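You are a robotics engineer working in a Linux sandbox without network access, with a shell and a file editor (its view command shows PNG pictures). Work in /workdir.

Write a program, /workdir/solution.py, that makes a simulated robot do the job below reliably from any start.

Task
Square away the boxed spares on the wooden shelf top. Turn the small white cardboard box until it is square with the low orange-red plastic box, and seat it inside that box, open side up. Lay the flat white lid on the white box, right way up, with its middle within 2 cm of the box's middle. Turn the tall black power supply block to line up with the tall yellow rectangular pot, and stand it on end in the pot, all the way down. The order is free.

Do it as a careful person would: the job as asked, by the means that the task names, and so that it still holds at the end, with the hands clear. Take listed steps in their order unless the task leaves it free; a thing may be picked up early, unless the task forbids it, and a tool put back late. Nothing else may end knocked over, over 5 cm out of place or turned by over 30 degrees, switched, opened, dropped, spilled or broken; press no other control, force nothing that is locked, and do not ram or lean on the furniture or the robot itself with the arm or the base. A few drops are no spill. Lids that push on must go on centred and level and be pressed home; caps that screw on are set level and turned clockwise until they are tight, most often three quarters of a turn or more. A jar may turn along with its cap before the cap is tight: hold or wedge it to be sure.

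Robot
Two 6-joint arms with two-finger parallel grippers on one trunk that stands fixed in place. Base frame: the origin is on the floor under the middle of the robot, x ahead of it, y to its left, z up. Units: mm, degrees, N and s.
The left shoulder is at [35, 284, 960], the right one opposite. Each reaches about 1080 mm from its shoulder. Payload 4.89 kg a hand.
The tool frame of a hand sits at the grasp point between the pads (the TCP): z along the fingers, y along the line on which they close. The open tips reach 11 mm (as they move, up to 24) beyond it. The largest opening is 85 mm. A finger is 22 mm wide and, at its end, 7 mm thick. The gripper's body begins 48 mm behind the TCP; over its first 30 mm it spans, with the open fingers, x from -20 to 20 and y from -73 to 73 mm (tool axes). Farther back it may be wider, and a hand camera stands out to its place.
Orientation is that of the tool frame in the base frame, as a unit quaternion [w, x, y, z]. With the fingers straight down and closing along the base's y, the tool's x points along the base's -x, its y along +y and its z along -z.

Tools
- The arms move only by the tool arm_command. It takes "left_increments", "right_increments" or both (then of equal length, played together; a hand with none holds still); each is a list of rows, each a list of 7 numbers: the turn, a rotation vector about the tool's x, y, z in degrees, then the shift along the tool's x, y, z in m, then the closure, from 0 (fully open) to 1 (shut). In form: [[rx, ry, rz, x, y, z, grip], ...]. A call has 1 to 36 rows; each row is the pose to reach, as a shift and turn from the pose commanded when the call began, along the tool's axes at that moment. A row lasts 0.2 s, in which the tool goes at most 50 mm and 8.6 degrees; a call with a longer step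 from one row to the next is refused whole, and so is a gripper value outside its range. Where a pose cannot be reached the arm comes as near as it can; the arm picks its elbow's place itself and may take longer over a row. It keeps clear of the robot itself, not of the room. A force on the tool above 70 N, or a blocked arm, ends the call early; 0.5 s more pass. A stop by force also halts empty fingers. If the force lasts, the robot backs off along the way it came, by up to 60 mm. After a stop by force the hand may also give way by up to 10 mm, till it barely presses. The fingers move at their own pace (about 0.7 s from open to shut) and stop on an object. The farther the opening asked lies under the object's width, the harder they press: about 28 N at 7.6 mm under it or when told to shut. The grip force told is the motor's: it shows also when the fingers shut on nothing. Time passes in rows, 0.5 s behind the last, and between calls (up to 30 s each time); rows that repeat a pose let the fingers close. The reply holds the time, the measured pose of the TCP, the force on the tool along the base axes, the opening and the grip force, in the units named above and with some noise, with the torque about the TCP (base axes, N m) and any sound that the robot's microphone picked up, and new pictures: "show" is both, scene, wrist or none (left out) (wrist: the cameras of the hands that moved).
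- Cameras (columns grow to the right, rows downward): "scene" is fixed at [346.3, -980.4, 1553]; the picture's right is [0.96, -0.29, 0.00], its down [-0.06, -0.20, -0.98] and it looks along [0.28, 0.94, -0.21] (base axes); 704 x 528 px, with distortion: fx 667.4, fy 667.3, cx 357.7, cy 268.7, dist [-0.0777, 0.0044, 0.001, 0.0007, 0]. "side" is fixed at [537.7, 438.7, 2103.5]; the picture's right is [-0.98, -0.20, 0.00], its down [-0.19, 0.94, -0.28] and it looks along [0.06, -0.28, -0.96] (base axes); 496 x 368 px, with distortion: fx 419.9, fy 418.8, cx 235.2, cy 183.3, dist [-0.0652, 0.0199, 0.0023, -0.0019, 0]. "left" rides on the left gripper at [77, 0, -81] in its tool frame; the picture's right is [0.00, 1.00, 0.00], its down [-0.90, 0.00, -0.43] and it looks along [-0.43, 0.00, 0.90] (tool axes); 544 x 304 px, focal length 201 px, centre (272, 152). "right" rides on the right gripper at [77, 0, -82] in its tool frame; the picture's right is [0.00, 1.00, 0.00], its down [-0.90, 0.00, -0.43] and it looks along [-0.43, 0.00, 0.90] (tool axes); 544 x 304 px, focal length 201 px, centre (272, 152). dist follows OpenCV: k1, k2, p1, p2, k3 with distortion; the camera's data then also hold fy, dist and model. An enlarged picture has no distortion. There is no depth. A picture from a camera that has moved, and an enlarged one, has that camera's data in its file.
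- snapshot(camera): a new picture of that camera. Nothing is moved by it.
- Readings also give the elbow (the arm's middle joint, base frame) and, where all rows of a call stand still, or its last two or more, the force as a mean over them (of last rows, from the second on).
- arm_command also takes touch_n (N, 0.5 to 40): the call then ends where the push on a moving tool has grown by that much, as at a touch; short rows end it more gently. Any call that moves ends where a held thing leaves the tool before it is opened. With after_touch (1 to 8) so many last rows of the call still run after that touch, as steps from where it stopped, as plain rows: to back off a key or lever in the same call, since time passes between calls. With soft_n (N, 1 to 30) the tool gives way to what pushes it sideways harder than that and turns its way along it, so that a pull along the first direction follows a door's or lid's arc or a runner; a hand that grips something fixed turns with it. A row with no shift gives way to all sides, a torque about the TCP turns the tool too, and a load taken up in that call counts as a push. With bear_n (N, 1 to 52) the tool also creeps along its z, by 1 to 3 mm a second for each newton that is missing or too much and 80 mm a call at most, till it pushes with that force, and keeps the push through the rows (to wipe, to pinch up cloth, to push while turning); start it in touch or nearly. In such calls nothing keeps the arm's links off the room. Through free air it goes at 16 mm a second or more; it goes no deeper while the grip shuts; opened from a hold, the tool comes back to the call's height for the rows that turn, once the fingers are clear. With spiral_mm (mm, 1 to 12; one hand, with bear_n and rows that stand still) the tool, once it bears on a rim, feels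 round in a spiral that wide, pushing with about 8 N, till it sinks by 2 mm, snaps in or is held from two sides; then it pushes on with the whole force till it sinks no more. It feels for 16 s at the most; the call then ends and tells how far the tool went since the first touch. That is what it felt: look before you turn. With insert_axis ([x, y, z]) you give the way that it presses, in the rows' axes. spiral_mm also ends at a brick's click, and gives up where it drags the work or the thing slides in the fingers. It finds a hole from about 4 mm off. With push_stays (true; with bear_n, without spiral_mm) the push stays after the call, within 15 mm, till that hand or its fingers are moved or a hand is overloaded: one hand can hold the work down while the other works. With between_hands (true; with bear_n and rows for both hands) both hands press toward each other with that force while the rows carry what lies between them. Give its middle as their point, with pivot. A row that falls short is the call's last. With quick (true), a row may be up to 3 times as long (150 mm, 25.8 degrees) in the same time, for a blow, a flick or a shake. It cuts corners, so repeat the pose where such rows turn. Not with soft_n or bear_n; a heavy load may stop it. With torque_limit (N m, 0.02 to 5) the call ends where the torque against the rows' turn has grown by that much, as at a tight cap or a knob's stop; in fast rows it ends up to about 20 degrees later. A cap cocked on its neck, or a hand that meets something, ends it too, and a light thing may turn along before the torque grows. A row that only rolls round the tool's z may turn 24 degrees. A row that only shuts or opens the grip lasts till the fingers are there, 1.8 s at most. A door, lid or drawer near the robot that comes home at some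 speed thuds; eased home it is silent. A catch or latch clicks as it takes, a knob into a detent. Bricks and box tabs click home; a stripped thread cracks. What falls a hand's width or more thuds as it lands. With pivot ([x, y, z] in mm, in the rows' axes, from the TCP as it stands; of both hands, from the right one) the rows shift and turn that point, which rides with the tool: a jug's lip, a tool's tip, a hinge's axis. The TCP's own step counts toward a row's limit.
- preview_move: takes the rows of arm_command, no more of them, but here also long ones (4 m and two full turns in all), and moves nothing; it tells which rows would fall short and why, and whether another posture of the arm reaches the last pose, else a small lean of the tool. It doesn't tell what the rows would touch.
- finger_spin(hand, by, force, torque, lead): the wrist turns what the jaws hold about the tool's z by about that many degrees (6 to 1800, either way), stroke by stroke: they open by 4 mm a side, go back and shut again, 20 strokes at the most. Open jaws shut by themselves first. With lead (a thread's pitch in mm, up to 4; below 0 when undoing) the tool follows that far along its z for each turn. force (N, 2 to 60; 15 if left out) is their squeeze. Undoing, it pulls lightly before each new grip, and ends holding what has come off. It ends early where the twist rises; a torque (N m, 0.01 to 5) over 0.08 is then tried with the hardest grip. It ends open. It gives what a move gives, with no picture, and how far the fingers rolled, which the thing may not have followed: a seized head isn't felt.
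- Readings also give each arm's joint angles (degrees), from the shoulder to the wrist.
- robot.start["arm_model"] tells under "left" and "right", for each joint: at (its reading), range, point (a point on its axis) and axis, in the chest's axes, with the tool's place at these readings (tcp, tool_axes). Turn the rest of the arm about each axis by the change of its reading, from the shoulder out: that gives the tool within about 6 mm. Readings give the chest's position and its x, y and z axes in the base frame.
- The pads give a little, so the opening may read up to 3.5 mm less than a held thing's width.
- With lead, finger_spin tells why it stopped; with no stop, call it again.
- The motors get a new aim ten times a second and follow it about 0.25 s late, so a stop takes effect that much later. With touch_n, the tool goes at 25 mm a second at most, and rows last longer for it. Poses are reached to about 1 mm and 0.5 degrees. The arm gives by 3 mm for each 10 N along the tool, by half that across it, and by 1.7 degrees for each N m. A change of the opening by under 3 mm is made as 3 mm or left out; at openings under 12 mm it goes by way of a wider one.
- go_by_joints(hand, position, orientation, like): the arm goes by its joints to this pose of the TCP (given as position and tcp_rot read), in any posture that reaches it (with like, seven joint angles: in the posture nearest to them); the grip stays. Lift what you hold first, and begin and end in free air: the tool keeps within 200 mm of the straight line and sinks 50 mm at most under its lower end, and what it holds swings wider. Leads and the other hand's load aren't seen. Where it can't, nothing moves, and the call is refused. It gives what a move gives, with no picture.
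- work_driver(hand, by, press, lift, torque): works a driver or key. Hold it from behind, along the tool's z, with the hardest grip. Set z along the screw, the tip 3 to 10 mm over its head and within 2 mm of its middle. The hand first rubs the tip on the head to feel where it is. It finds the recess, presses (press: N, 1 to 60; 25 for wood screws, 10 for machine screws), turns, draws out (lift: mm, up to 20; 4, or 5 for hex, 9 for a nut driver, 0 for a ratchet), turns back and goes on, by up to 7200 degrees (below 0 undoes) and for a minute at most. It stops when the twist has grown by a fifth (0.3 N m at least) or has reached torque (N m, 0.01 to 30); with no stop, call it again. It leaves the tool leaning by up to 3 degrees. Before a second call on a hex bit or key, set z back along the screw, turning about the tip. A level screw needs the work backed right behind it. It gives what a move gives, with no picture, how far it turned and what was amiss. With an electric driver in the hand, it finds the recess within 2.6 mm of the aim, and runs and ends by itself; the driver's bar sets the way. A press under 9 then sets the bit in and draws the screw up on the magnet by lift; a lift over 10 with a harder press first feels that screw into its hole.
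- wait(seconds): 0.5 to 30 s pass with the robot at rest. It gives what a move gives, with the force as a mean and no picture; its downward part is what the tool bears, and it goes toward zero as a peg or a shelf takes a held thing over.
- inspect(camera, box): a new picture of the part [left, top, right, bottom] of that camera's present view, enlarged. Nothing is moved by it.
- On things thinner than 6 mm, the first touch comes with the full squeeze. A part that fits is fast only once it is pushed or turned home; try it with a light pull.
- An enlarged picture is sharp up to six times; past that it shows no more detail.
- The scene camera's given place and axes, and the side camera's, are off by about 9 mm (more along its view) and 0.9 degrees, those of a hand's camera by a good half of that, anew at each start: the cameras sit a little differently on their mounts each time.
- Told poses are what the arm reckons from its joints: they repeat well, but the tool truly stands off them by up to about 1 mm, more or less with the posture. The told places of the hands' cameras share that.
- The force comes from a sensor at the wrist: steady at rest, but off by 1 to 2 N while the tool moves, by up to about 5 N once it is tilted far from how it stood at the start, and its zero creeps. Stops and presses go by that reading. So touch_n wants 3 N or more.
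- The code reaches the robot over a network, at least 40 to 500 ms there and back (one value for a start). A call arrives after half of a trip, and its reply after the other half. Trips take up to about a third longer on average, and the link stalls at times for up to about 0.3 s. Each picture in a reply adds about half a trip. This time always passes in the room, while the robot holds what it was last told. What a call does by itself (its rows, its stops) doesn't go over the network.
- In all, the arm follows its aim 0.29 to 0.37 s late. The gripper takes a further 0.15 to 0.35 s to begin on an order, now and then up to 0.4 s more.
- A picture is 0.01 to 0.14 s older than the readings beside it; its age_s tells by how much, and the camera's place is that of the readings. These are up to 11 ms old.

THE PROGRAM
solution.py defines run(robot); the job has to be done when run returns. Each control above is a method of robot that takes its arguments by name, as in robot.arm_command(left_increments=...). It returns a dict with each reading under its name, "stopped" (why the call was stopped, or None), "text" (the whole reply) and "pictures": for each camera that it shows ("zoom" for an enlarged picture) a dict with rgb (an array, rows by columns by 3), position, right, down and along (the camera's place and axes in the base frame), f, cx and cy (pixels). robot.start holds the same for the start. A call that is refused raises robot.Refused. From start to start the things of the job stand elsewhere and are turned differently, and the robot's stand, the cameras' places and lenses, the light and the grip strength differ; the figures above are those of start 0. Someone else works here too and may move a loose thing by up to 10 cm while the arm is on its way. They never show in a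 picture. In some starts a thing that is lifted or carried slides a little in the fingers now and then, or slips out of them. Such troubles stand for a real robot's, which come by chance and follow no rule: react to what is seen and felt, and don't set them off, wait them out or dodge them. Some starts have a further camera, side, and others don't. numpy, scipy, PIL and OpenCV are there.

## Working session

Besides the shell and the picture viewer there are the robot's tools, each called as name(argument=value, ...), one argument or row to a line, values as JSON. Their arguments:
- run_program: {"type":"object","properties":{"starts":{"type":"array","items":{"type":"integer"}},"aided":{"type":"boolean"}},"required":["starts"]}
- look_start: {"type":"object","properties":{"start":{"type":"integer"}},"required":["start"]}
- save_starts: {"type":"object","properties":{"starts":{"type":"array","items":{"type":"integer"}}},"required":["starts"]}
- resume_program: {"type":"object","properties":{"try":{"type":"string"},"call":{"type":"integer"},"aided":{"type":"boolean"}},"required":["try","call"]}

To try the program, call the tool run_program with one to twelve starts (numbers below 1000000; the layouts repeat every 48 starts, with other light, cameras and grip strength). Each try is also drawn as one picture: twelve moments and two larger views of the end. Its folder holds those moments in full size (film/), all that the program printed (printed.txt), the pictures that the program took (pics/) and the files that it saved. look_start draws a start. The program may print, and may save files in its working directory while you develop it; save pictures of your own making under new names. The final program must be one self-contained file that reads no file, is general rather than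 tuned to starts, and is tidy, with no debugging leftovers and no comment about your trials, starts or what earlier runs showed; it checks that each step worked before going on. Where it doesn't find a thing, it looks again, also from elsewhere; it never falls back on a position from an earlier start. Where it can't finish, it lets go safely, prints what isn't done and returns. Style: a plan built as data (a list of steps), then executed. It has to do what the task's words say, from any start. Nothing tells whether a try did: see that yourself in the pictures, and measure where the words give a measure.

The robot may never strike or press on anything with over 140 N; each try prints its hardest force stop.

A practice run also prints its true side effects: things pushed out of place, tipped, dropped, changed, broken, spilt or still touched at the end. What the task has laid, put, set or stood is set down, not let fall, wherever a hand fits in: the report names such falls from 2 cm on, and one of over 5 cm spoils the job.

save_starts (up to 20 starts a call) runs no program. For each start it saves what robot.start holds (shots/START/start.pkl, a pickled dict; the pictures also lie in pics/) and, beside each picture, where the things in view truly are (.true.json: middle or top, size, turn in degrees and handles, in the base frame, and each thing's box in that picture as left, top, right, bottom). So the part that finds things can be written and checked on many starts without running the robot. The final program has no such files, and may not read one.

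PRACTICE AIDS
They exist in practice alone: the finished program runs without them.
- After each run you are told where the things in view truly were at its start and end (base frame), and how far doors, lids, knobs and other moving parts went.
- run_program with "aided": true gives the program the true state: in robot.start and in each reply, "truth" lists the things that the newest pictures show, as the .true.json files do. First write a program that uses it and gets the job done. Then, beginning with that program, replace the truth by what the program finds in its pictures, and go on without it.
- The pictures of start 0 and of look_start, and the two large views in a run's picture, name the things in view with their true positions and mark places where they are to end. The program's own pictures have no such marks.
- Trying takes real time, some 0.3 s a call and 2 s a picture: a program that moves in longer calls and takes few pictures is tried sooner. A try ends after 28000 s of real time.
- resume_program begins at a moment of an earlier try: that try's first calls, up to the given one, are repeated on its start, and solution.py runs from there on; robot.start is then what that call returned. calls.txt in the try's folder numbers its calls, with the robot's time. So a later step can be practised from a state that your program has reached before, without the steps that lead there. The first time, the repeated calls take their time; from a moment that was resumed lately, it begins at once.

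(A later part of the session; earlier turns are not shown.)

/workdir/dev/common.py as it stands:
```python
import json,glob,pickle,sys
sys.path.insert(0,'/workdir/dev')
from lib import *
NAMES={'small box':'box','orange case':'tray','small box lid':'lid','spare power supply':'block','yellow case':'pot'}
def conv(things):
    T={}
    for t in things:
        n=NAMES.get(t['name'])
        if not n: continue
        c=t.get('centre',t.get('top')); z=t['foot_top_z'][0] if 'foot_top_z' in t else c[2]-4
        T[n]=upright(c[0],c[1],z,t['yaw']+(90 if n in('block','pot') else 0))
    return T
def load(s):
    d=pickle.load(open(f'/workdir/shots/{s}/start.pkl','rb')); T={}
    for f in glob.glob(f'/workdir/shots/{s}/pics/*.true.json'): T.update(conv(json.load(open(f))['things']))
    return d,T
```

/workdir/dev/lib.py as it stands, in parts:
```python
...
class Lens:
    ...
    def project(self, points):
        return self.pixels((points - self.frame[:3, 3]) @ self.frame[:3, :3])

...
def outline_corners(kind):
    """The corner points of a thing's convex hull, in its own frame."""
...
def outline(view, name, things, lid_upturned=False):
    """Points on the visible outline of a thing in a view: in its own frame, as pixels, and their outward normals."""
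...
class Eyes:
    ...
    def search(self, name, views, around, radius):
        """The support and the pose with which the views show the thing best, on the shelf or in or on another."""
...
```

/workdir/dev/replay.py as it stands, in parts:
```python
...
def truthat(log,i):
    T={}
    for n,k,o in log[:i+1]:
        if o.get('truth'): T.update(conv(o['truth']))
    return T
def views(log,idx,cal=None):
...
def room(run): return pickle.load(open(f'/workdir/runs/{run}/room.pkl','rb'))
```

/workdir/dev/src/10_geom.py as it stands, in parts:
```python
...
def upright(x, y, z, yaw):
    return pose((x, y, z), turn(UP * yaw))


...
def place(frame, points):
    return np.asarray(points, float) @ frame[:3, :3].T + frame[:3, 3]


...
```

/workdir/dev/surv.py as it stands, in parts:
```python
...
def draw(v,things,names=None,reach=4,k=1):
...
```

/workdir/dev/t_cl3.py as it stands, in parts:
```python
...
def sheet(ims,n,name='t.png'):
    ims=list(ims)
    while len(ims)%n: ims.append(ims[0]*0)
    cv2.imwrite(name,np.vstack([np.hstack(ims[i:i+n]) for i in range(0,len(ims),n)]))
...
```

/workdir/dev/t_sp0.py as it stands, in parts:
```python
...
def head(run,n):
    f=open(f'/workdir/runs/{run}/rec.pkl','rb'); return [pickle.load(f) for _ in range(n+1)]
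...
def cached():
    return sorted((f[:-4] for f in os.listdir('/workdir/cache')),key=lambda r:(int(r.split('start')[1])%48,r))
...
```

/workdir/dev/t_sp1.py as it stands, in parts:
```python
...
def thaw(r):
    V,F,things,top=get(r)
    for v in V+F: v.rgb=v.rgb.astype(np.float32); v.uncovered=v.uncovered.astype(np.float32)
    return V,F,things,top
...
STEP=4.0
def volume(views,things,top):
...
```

```bash
cd /workdir/dev && cat > t_sp2.py <<'EOF'
from t_sp1 import *
def tmpl_scores(vol,pts):
    m=30; _,a,b=vol.shape; P=np.pad(vol,((0,0),(m,m),(m,m))); out=[]
    for p in pts:
        s=0
        for i,j,k in np.round(p/STEP).astype(int): s=s+P[k,m+i:m+i+a,m+j:m+j+b]
        out.append(s/len(p))
    return np.array(out)
ang=np.radians(np.arange(-50,231,5))
def rims(W): return np.array([(100*np.cos(t),s*W/2,100+100*np.sin(t)) for t in ang for s in(-1,1)])
if __name__=='__main__':
  for r in (sys.argv[1:] or cached()):
    V,F,things,top=thaw(r); ground,vol=volume(V,things,top)
    yaws=np.arange(0,180,3); o=[]
    best={W:tmpl_scores(vol,[place(upright(0,0,0,y),rims(W)) for y in yaws]) for W in (56,60,64)}
    S=best[60].copy()
    for _ in range(2):
        y,i,j=np.unravel_index(S.argmax(),S.shape); o.append(f'{S[y,i,j]:.3f} {ground[i,j,:2].round()} {yaws[y]}'); S[:,np.linalg.norm(ground-ground[i,j],axis=-1)<75]=0
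    a=np.radians(np.arange(0,360,5)); hs=np.arange(56,208,4)
    S=tmpl_scores(vol,[np.c_[100*np.cos(a),100*np.sin(a),h+0*a] for h in hs]); 
    for _ in range(2):
        y,i,j=np.unravel_index(S.argmax(),S.shape); o.append(f'{S[y,i,j]:.3f} {ground[i,j,:2].round()} h{hs[y]}'); S[:,np.linalg.norm(ground-ground[i,j],axis=-1)<75]=0
    print(r,[round(float(b.max()),3) for b in best.values()],' | '.join(o),flush=True)
EOF
time python t_sp2.py
```

```text
027_start48 [0.073, 0.084, 0.071] 0.084 [833. 482.] 30 | 0.044 [825. 718.] 48 | 0.165 [921. 306.] h188 | 0.041 [1101.  402.] h180
033_start0 [0.063, 0.076, 0.061] 0.076 [834. 483.] 30 | 0.030 [ 754. -149.] 135 | 0.145 [922. 307.] h188 | 0.046 [1134.  783.] h204
035_start96 [0.075, 0.082, 0.068] 0.082 [834. 481.] 30 | 0.038 [814. -91.] 156 | 0.170 [930. 305.] h184 | 0.050 [1078.  473.] h172
027_start49 [0.073, 0.077, 0.068] 0.077 [834. 410.] 30 | 0.035 [918. 586.] 12 | 0.150 [922. 234.] h188 | 0.040 [1118.  334.] h176
033_start1 [0.078, 0.082, 0.064] 0.082 [833. 410.] 30 | 0.036 [829. 718.] 51 | 0.176 [921. 234.] h188 | 0.048 [1097.  422.] h168
035_start97 [0.077, 0.087, 0.069] 0.087 [836. 410.] 30 | 0.036 [796. 678.] 51 | 0.135 [924. 234.] h188 | 0.045 [1144.  710.] h200
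020_start2 [0.071, 0.083, 0.064] 0.083 [832. 413.] 30 | 0.039 [888. 709.] 69 | 0.170 [920. 237.] h188 | 0.055 [1140.  357.] h164
020_start50 [0.081, 0.088, 0.071] 0.088 [833. 412.] 30 | 0.042 [869. 712.] 60 | 0.185 [929. 236.] h184 | 0.066 [1149.  360.] h160
024_start3 [0.089, 0.096, 0.077] 0.096 [835. 409.] 30 | 0.038 [931. 585.] 90 | 0.189 [923. 233.] h188 | 0.053 [1131.  341.] h172
027_start51 [0.081, 0.088, 0.067] 0.088 [834. 409.] 30 | 0.038 [922. 577.] 93 | 0.165 [922. 233.] h188 | 0.045 [1122.  341.] h172
027_start52 [0.076, 0.074, 0.058] 0.074 [875. 376.] 30 | 0.052 [939. 692.] 48 | 0.160 [959. 196.] h188 | 0.048 [855. 132.] h184
020_start53 [0.086, 0.086, 0.07] 0.086 [834. 410.] 30 | 0.035 [942. -98.] 150 | 0.186 [922. 234.] h188 | 0.051 [1082.  390.] h172
027_start54 [0.083, 0.094, 0.076] 0.094 [832. 409.] 30 | 0.038 [860. 681.] 51 | 0.168 [920. 233.] h188 | 0.046 [1132.  345.] h168
024_start7 [0.073, 0.084, 0.071] 0.084 [868. 375.] 30 | 0.034 [ 848. -265.] 126 | 0.162 [956. 199.] h188 | 0.046 [1088.  -45.] h56
027_start55 [0.072, 0.082, 0.068] 0.082 [869. 374.] 30 | 0.039 [ 829. -290.] 144 | 0.159 [957. 198.] h188 | 0.049 [1089.  -50.] h56
027_start56 [0.078, 0.08, 0.062] 0.080 [869. 375.] 30 | 0.035 [ 809. -153.] 144 | 0.159 [953. 195.] h188 | 0.049 [1169.  311.] h168
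028_start57 [0.084, 0.094, 0.075] 0.094 [831. 409.] 30 | 0.034 [691. -79.] 162 | 0.160 [919. 233.] h188 | 0.051 [1151.  361.] h160
033_start9 [0.085, 0.099, 0.084] 0.099 [836. 412.] 30 | 0.040 [880. 620.] 54 | 0.175 [920. 232.] h188 | 0.046 [1136.  348.] h168
028_start58 [0.082, 0.094, 0.076] 0.094 [835. 341.] 30 | 0.048 [803. 545.] 48 | 0.155 [923. 165.] h188 | 0.047 [1055.  -79.] h60
020_start59 [0.077, 0.086, 0.075] 0.086 [ 830. -351.] 165 | 0.031 [ 730. -615.] 126 | 0.164 [ 774. -539.] h184 | 0.043 [ 766. -983.] h168
028_start60 [0.068, 0.074, 0.069] 0.074 [ 831. -350.] 165 | 0.035 [983. -54.] 3 | 0.166 [ 771. -538.] h184 | 0.042 [ 975. -598.] h176
033_start12 [0.074, 0.08, 0.067] 0.080 [ 833. -348.] 165 | 0.037 [ 365. -652.] 84 | 0.168 [ 769. -536.] h188 | 0.041 [ 713. -808.] h56
020_start61 [0.077, 0.087, 0.072] 0.087 [803. 445.] 30 | 0.051 [803. 745.] 51 | 0.170 [891. 269.] h188 | 0.051 [1107. -139.] h60
024_start14 [0.09, 0.094, 0.073] 0.094 [869. 445.] 30 | 0.042 [705. 737.] 66 | 0.165 [957. 269.] h188 | 0.048 [1245.  693.] h200
028_start62 [0.083, 0.087, 0.073] 0.087 [869. 444.] 30 | 0.057 [829. 712.] 51 | 0.158 [957. 268.] h188 | 0.047 [1161.  456.] h156
028_start63 [0.079, 0.084, 0.069] 0.084 [836. 410.] 30 | 0.045 [896. 718.] 48 | 0.155 [920. 234.] h188 | 0.047 [832. 170.] h180
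028_start64 [0.091, 0.094, 0.077] 0.094 [836. 412.] 30 | 0.039 [860. 568.] 93 | 0.174 [928. 236.] h184 | 0.055 [1080.  400.] h172
028_start65 [0.077, 0.08, 0.066] 0.080 [835. 413.] 30 | 0.036 [775. 581.] 51 | 0.174 [927. 237.] h184 | 0.040 [1055.  397.] h180
017_start18 [0.073, 0.08, 0.066] 0.080 [833. 483.] 30 | 0.033 [821. 311.] 39 | 0.158 [921. 303.] h188 | 0.046 [1137. -101.] h60
020_start66 [0.073, 0.079, 0.069] 0.079 [833. 483.] 30 | 0.037 [921. 659.] 12 | 0.128 [921. 303.] h188 | 0.048 [1109.  411.] h176
028_start67 [0.079, 0.088, 0.074] 0.088 [798. 445.] 30 | 0.038 [902. 557.] 63 | 0.175 [890. 269.] h184 | 0.049 [1082.  365.] h176
020_start68 [0.082, 0.086, 0.074] 0.086 [833. 484.] 30 | 0.051 [901. 780.] 51 | 0.164 [921. 304.] h188 | 0.050 [1081.  468.] h172
024_start20 [0.076, 0.076, 0.06] 0.076 [834. 478.] 30 | 0.046 [854. 810.] 51 | 0.166 [926. 306.] h184 | 0.043 [1130.  414.] h168
029_start69 [0.078, 0.084, 0.068] 0.084 [797. 445.] 30 | 0.037 [673. -55.] 114 | 0.170 [885. 269.] h188 | 0.050 [1113.  397.] h160
029_start70 [0.094, 0.104, 0.08] 0.104 [799. 445.] 30 | 0.039 [903. 681.] 0 | 0.176 [887. 269.] h188 | 0.052 [1067.  445.] h164
029_start71 [0.086, 0.087, 0.072] 0.087 [831. 410.] 30 | 0.050 [839. 658.] 51 | 0.163 [927. 238.] h184 | 0.048 [1131.  350.] h168
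029_start72 [0.075, 0.081, 0.064] 0.081 [870. 374.] 30 | 0.039 [778. 630.] 48 | 0.166 [958. 198.] h188 | 0.047 [850. 130.] h188
029_start73 [0.074, 0.082, 0.066] 0.082 [869. 374.] 30 | 0.050 [829. 574.] 48 | 0.156 [957. 198.] h188 | 0.046 [1093.  358.] h180
029_start74 [0.079, 0.091, 0.075] 0.091 [870. 447.] 30 | 0.042 [974. 675.] 174 | 0.165 [958. 267.] h188 | 0.049 [1142.  451.] h164
017_start27 [0.088, 0.088, 0.067] 0.088 [834. 267.] 30 | 0.042 [922. 431.] 93 | 0.182 [922.  91.] h188 | 0.049 [1034. -153.] h64
029_start75 [0.084, 0.084, 0.064] 0.084 [834. 268.] 30 | 0.038 [818. 572.] 51 | 0.173 [922.  92.] h188 | 0.049 [1138. -312.] h60
018_start28 [0.073, 0.072, 0.059] 0.072 [904. 269.] 30 | 0.033 [ 800. -199.] 141 | 0.174 [996.  93.] h184 | 0.051 [1212.  277.] h152
029_start76 [0.067, 0.082, 0.063] 0.082 [905. 270.] 30 | 0.040 [861. 586.] 48 | 0.167 [993.  94.] h188 | 0.042 [1177.  186.] h180
018_start29 [0.079, 0.089, 0.07] 0.089 [836. 412.] 30 | 0.052 [848. 660.] 51 | 0.160 [924. 236.] h188 | 0.040 [1092.  416.] h168
034_start77 [0.084, 0.089, 0.072] 0.089 [836. 409.] 30 | 0.052 [864. 665.] 51 | 0.168 [928. 233.] h184 | 0.041 [816. 165.] h184
021_start30 [0.11, 0.117, 0.107] 0.117 [1083.  101.] 165 | 0.029 [1091.  177.] 177 | 0.182 [1019.  -87.] h188 | 0.043 [1039. -507.] h168
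035_start78 [0.09, 0.101, 0.096] 0.101 [1078.  100.] 165 | 0.031 [1082. -392.] 153 | 0.166 [1014.  -88.] h188 | 0.043 [ 930. -464.] h56
035_start79 [0.074, 0.079, 0.063] 0.079 [ 828. -347.] 165 | 0.042 [ 380. -627.] 96 | 0.162 [ 764. -535.] h188 | 0.048 [1008. -599.] h160
024_start32 [0.074, 0.083, 0.074] 0.083 [ 833. -352.] 165 | 0.035 [ 457. -760.] 93 | 0.168 [ 773. -540.] h184 | 0.042 [ 989. -600.] h168
035_start80 [0.063, 0.075, 0.067] 0.075 [ 834. -354.] 165 | 0.039 [ 350. -790.] 90 | 0.169 [ 774. -542.] h184 | 0.046 [ 994. -542.] h172
018_start33 [0.086, 0.101, 0.081] 0.101 [833. 410.] 30 | 0.034 [1009.   94.] 177 | 0.185 [921. 234.] h188 | 0.044 [1109.  330.] h180
035_start81 [0.075, 0.078, 0.064] 0.078 [835. 409.] 30 | 0.039 [863. 569.] 93 | 0.158 [927. 233.] h184 | 0.047 [1207.  645.] h204
018_start34 [0.074, 0.083, 0.067] 0.083 [834. 412.] 30 | 0.037 [842. 664.] 51 | 0.146 [926. 236.] h184 | 0.037 [1114.  336.] h176
035_start82 [0.082, 0.084, 0.066] 0.084 [835. 413.] 30 | 0.036 [1015.   93.] 174 | 0.164 [927. 237.] h184 | 0.047 [1131.  341.] h172
018_start35 [0.08, 0.088, 0.068] 0.088 [833. 409.] 30 | 0.044 [769. -99.] 129 | 0.139 [921. 233.] h188 | 0.043 [805. 165.] h188
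035_start83 [0.075, 0.08, 0.062] 0.080 [834. 410.] 30 | 0.035 [770. -98.] 129 | 0.164 [922. 234.] h188 | 0.043 [802. 162.] h192
real	3m16.716s
user	3m15.148s
sys	0m2.022s
```

```bash
cd /workdir/dev && cat t_ov.py; sed -n 1,60p surv.py | grep -n "def draw" -A16; sed -n 1,30p ../runs/035_start79/log.txt | cut -c1-330
```

```text
from surv import *
ims=[]
for s in (9,3,21):
    d=loadsurvey(s); V=mkviews(d); Z=mkviews(d,'zooms'); T=d['T']
    f=fit_outlines(V[4:]+Z,T,dict.fromkeys(T,(.3,.3,.15,.1,.1,.3)),Calibration())
    print(f.calibration.values[[*range(12),24]].round(2),{n:round(x,2) for n,x in f.support.items()})
    f.calibration.apply(Z)
    ims+=[draw(v,f.things) for v,z in zip(Z,d['zooms']) if z['thing'] in('tray','pot','block')][:4]
tile(ims,3,'t.png')
23:def draw(v,things,names=None,reach=4,k=1):
24-    im=cv2.resize(np.clip(v.rgb,0,255).astype(np.uint8),None,fx=k,fy=k,interpolation=cv2.INTER_CUBIC)
25-    for n in names or things:
26-        p,px,nr=outline(v,n,things)
27-        if not len(p): continue
28-        sc=v.focal[0]/((place(things[n],p)-v.frame[:3,3])@v.frame[:3,2])
29-        o,q=find_edges(v,KINDS[n].colour,px,nr,np.maximum(reach*sc,2))
30-        for a,b,c in zip(px,px+o[:,None]*nr,q):
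31-            cv2.circle(im,tuple(np.round((a+.5)*k-.5).astype(int)),1,(0,255,0),-1)
32-            if c>0.1: cv2.circle(im,tuple(np.round((b+.5)*k-.5).astype(int)),1,(255,0,255),-1)
33-    return im
34-def err(A,B): return (*(A[:2,3]-B[:2,3]).round(1),round(wrap(yaw_of(A)-yaw_of(B),180),1))
35-def fe(e): return '(%.1f %.1f %.1f)'%e
36-def hmap(H,things):
37-    im=cv2.applyColorMap(np.clip(H/400*255,0,255).astype(np.uint8),cv2.COLORMAP_JET)[...,::-1]*(H>0)[...,None]
38-    im=cv2.resize(im.astype(np.uint8),None,fx=4,fy=4,interpolation=cv2.INTER_NEAREST)
39-    for n,t in things.items():
#16 search tray 0.97 (-0.5 1.0 0.0 y-0.0 t0.0/0)
#16 search pot 0.90 (-0.0 -0.8 0.0 y-0.5 t0.0/0)
#16 search box 0.95 (0.2 2.2 0.5 y0.3 t0.0/0)
#16 search lid 0.91 (5.4 6.4 0.5 y0.1 t0.0/0)
#16 align_camera True s tray s0.80/53.0 d1.0(-0.8 -1.0 1.5 y0.1 t0.0/0) pot s0.81/87.0 d1.1(-0.4 1.0 1.4 y-0.1 t0.0/0) box s0.68/91.0 d1.0(-0.5 1.1 1.9 y0.3 t0.0/0) lid s0.86/64.0 d1.1(0.9 4.0 1.9 y0.0 t0.0/0)
#16 search block 0.86 (-3.7 -0.5 0.5 y-0.1 t0.0/0)
#34 aim failed
#34 aim failed
#42 search tray 0.97 (-1.5 0.4 0.0 y0.3 t0.0/0)
#42 search pot 0.90 (-1.4 1.5 0.0 y0.0 t0.0/0)
#42 search block 0.67 (0.3 -11.5 0.5 y14.8 t0.0/0)
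#42 search box 0.94 (-0.5 -0.0 0.5 y0.5 t0.0/0)
#42 search lid 0.98 (-0.1 1.1 0.5 y0.2 t0.0/0)
#42 adopt lllrrrllrrrrllllrrrrrrs tray s0.96/912.0 d0.6(-0.6 0.0 1.4 y0.2 t0.0/0) pot s0.88/1263.0 d0.8(-1.2 2.1 1.1 y-0.1 t0.0/0) box s0.95/1117.0 d0.5(-0.9 0.4 1.8 y0.5 t0.0/0) lid s0.99/663.0 d0.8(-1.7 1.6 1.7 y0.2 t0.0/0) block s0.66/1022.0 d0.9(0.0 -5.4 1.7 y13.8 t0.0/0)
#42 survey top 1101.2 t=84.1
#44 check ok rs block s0.62/234.0 d1.2(-0.1 -4.7 1.7 y18.4 t0.0/0) pot s0.84/178.0 d1.3(-1.3 3.2 1.1 y-0.2 t0.0/0)
#44 is_done False block true [161.6  53.9  -4. ] y-7 t0 seen [-159.  -62.   -4.] t0.0
MOVE lift block  tilt 0 pot r t35 b0 z179 l0 h154 e60 c2.8 allow 0
#49 check MISS {'block'} lrs block s0.52/292.0 d1.0(1.8 -1.7 1.6 y17.6 t0.0/0)
#49 approach TROUBLE the power supply is not seen as it was
#57 check MISS {'block'} llrs block s0.54/350.0 d1.0(2.2 0.3 1.0 y15.3 t0.0/0) pot s0.86/315.0 d0.9(-1.1 2.2 0.5 y-0.3 t0.0/0)
#62 check MISS {'block'} lrs block s0.52/355.0 d1.2(0.2 -5.8 1.8 y17.8 t0.0/0)
#65 search block 0.74 (1.0 -3.3 1.7 y6.8 t0.0/0)
#68 check ok lrs block s0.59/347.0 d1.2(0.9 -4.2 2.0 y14.3 t0.0/0)
#68 is_done False block true [161.6  53.9  -4. ] y-7 t0 seen [-158.3  -60.7   -3.7] t0.0
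MOVE lift block  tilt 0 pot r t-35 b0 z179 l0 h154 e60 c3.0 allow 0
#74 check MISS {'block'} lrs block s0.57/228.0 d0.9(1.9 -2.0 1.9 y15.6 t0.0/0)
#74 approach TROUBLE the power supply is not seen as it was
#83 check MISS {'block'} llrrs block s0.54/296.0 d1.0(2.3 -2.0 1.2 y16.4 t0.0/0) pot s0.90/357.0 d0.7(-0.9 0.3 0.4 y-0.2 t0.0/0)
#88 check ok lrs block s0.68/355.0 d1.0(0.7 -3.5 1.9 y14.9 t0.0/0)
```

```bash
cd /workdir/dev && cat > t_b79.py <<'EOF'
from t_sp0 import *
run='035_start79'; log=head(run,70); things,_,top,cal=room(run); T=truthat(log,42)
V=views(log,range(0,70),cal)
ims=[]
for v in V:
    if len(outline(v,'block',T)[0])>30:
        a=draw(v,T,['block']); p=v.project(place(T['block'],outline_corners(KINDS['block'])))
        lo=np.maximum(p.min(0)-30,0).astype(int); hi=(p.max(0)+30).astype(int); k=min(3,300/max(hi-lo))
        a=draw(v,T,['block'],k=k)[int(lo[1]*k):int(hi[1]*k),int(lo[0]*k):int(hi[0]*k)]
        a=(255*(a/255.)**0.7).astype(np.uint8)
        ims.append(np.pad(a[:300,:300],((0,300-min(300,a.shape[0])),(0,300-min(300,a.shape[1])),(0,0)))[...,::-1])
print(len(ims)); sheet(ims[:30],6)
EOF
python t_b79.py
```

```text
27
```

View /workdir/dev/t.png

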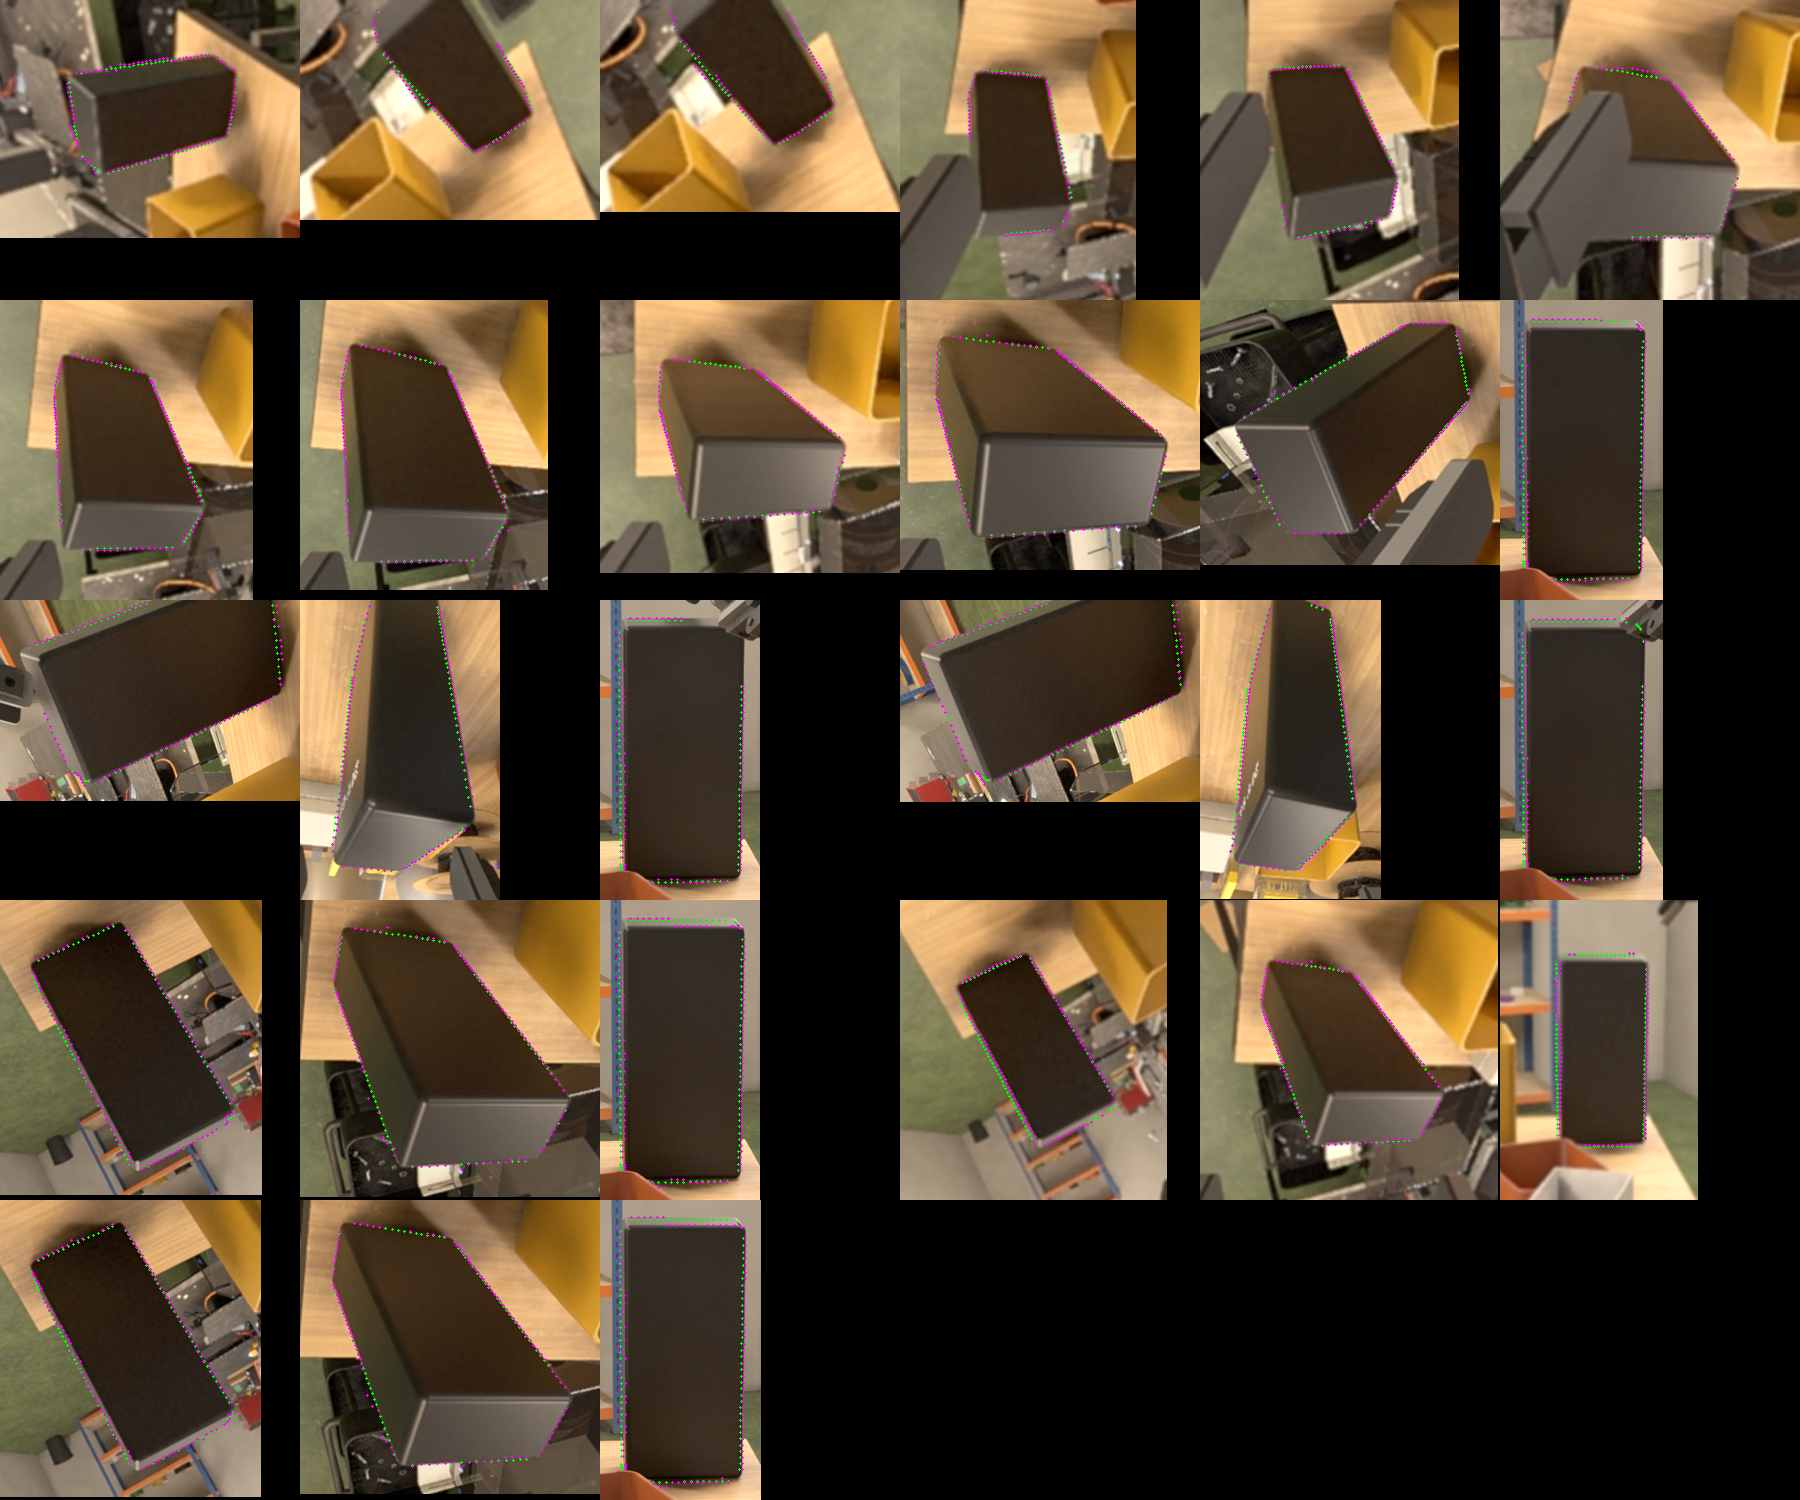

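```bash
cd /workdir && python - <<'EOF'
import glob,re
for f in sorted(glob.glob('runs/0[1-3]*/log.txt')):
    L=open(f).read().splitlines(); lid=False; stops=0
    if int(f[5:8])<14: continue
    for i,l in enumerate(L):
        if l.startswith('MOVE'): lid=l.startswith('MOVE lift lid') and ' box ' in l; stops=0; mv=re.search(r' [lr] t\S+ b\S+',l).group(0)
        if lid and ' stop ' in l and 'changed' in l: stops+=1
        if lid and re.match(r'#\d+ lower',l):
            t=re.search(r't([\d.]+)/(\d+)\) slid ([\d.]+) ([\d.]+)',L[i-1]); d=next((x for x in L[i:] if 'is_done' in x and ' lid ' in x),'')
            print(f[5:16],mv,stops,l.split('lower')[1],t.groups() if t else '',re.sub(r'#\d+ is_done|lid|seen.*\]','',d))
EOF
```

```text
Traceback (most recent call last):
  File "<stdin>", line 6, in <module>
AttributeError: 'NoneType' object has no attribute 'group'
```

```bash
cd /workdir && python - <<'EOF'
import glob,re
for f in sorted(glob.glob('runs/0[1-3]*/log.txt')):
    L=open(f).read().splitlines(); lid=False; stops=0
    if int(f[5:8])<14: continue
    for i,l in enumerate(L):
        if l.startswith('MOVE'): lid=l.startswith('MOVE lift lid') and ' box ' in l; stops=0; mv=re.search(r' [lr] t\S+ b\S+',l); mv=mv and mv.group(0)
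        if lid and ' stop ' in l and 'changed' in l: stops+=1
        if lid and re.match(r'#\d+ lower',l):
            t=re.search(r't([\d.]+)/(\d+)\) slid ([\d.]+) ([\d.]+)',L[i-1]); d=next((x for x in L[i:] if 'is_done' in x and ' lid ' in x),'')
            print(f[5:16],mv,stops,l.split('lower')[1],' '.join(t.groups()) if t else '',re.sub(r'#\d+ is_done|lid|seen.*\]','',d))
EOF
```

```text
023_start0/  l t-5 b42 1  [-0.5  0.   5.5] 0.1 0 0.2 0.2  True  true [ 0.6 -0.8  0. ] y0 t0  t0.3
024_start1/  r t30 b0 1  [-0.2 -0.2  5.5] 0.2 0 0.8 0.2  True  true [0. 0. 0.] y1 t0  t0.3
024_start14  l t-15 b4 1  [0.5 0.2 3.5] 0.4 0 0.3 0.2  True  true [0. 0. 0.] y0 t0  t0.3
024_start20  l t10 b4 1  [0.  0.2 2.2]   True  true [0. 0. 0.] y0 t0  t0.2
024_start3/  l t10 b4 1  [-0.9  0.1  2.4]   True  true [-1.4  0.1  0. ] y0 t0  t0.1
024_start32  r t0 b0 1  [-0.   0.5  5.3] 0.0 0 0.4 0.1  True  true [-0.5 -1.3  0. ] y-1 t0  t0.2
024_start7/  l t15 b40 1  [-0.4 -0.6  2.1]   False  true [-0.8 -0.6  0. ] y-1 t0  t0.9
025_start12  r t0 b0 1  [-0.1  0.2  3.6] 0.1 0 0.6 0.1  True  true [0. 0. 0.] y-1 t0  t0.2
026_start12  r t0 b0 1  [ 0.3 -0.1  3.8] 0.2 0 0.4 0.1  True  true [0. 0. 0.] y0 t0  t0.1
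027_start48  l t15 b4 1  [0.3 0.5 3.4] 0.4 0 0.6 0.1  True  true [-0.6  0.8  0. ] y0 t0  t0.4
027_start49  r t45 b6 1  [ 0.4 -0.2  2.7]   True  true [-0.9 -0.4  0. ] y0 t0  t0.6
027_start51  l t15 b4 1  [ 0.  -0.6  5.1] 0.4 0 1.2 0.2  True  true [0. 0. 0.] y0 t0  t0.2
027_start52  r t45 b50 2  [-0.1 -0.   0.1]   True  true [-0.6  0.8  0. ] y0 t0  t0.7
027_start54  l t15 b4 1  [-0.6  0.1  4.1] 0.2 1 0.2 0.2  True  true [ 0.8 -0.6  0. ] y0 t0  t0.3
027_start55  l t20 b4 1  [0.6 0.  3.4] 0.1 0 0.8 0.1  True  true [0. 0. 0.] y0 t0  t0.2
027_start56  l t40 b4 1  [-0.4  0.4  4.8] 3.7 4 0.6 3.4  False  true [-2.8  0.2  0. ] y-1 t4  t4.4
027_start56  r t15 b40 1  [-0.1  0.   3.5] 0.2 0 0.3 0.1  True  true [ 1.4 -0.1  0. ] y0 t0  t0.4
028_start57  l t15 b4 1  [-0.3  0.2  3.7] 0.4 0 0.2 0.1  True  true [0. 0. 0.] y0 t0  t0.2
028_start58  l t20 b4 1  [ 0.4 -0.   8.4] 4.0 4 4.0 3.9  True  true [ 1.1 -0.8  0. ] y0 t0  t0.2
028_start60  r t0 b0 1  [0.9 0.2 5.7] 2.8 3 1.0 2.1  False  true [-1.  -0.2  0. ] y-1 t4  t4.1
028_start60  r t0 b0 1  [0.  0.  3.7] 0.5 1 0.4 0.1  True  true [0. 0. 0.] y0 t0  t0.3
028_start62  l t15 b4 1  [0.2 0.1 4.3] 0.2 0 0.4 0.2  True  true [0. 0. 0.] y0 t0  t0.5
028_start63  l t15 b4 1  [-0.5  0.5 -0.2]   True  true [-1.  -0.2  0. ] y0 t0  t0.2
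028_start64  l t25 b2 1  [-0.3  0.2  4.4] 0.2 0 0.2 0.1  True  true [0. 0. 0.] y0 t0  t0.1
028_start65  l t15 b4 1  [-0.3  0.1  0.2]   True  true [0. 0. 0.] y0 t0  t0.5
028_start67  l t5 b2 1  [ 0.4 -0.2  4.5] 0.2 0 1.0 0.2  True  true [0. 0. 0.] y0 t0  t0.1
029_start69  l t5 b2 3  [-0.2  0.1  4.9] 0.2 0 0.2 0.1  True  true [-0.7  0.7  0. ] y0 t0  t0.2
029_start71  l t30 b0 1  [-0.2  0.3  4.3] 0.3 0 0.6 0.1  True  true [0. 0. 0.] y-1 t0  t0.2
029_start72  l t-55 b9 1  [-0.5 -0.2  2.9]   True  true [0. 0. 0.] y-1 t0  t0.7
029_start73  l t15 b4 1  [0.1 0.3 2.1]   True  true [-0.1  1.   0. ] y1 t0  t0.1
029_start74  l t20 b4 1  [-0.1  0.4  3.8] 0.5 0 0.2 0.2  True  true [0. 0. 0.] y0 t0  t0.3
029_start75  l t25 b2 1  [-0.1 -0.   4.8] 0.1 0 0.6 0.3  True  true [-1.4  0.2  0. ] y0 t0  t0.2
029_start76  r t35 b2 1  [-0.4 -0.3  2.8]   True  true [0.8 0.6 0. ] y0 t0  t1.0
034_start77  l t-25 b2 1  [-0.3 -0.4  4. ] 0.3 1 0.4 0.1  True  true [0.5 0.9 0. ] y0 t0  t0.7
035_start78  l t40 b4 1  [-0.2  0.1  4.5] 3.9 3 0.9 3.0  False  true [ 1.  -0.2  0. ] y0 t4  t4.1
035_start79  r t15 b4 1  [-0.1 -0.8  4.2] 0.3 0 1.3 0.3  True  true [0. 0. 0.] y0 t0  t0.0
035_start80  r t35 b2 1  [ 0.1 -0.2  3.2] 0.7 0 0.6 0.4  True  true [0.5 1.3 0. ] y0 t0  t0.5
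035_start81  l t25 b2 1  [-0.1  0.   4.4] 0.3 0 0.3 0.1  True  true [ 0.7 -0.7  0. ] y0 t0  t0.3
035_start82  l t25 b2 1  [0.2 0.1 5. ] 0.3 0 0.2 0.3  True  true [-0.4  1.4  0. ] y0 t0  t0.5
035_start83  r t20 b4 1  [-0.8 -0.2  3.6] 0.3 1 0.2 0.2  True  true [0. 0. 0.] y0 t0  t0.3
035_start96  l t-15 b4 1  [-0.   0.1  4.4] 0.1 0 0.3 0.1  True  true [-0.6  0.8  0. ] y0 t0  t0.1
035_start97  r t45 b6 1  [ 0.1  0.1 -0.1]   False  true [ 67.8 121.  -81. ] y-9 t0  t0.0
035_start97  r t30 b0 1  [ 0.4 -0.5  0.1]   False  true [ 28.4 110.6 -81. ] y-6 t0  t0.0
035_start97  r t25 b28 1  [-0.5  0.   3.5] 0.3 1 0.4 0.1  True  true [0. 0. 0.] y0 t0  t0.4
```

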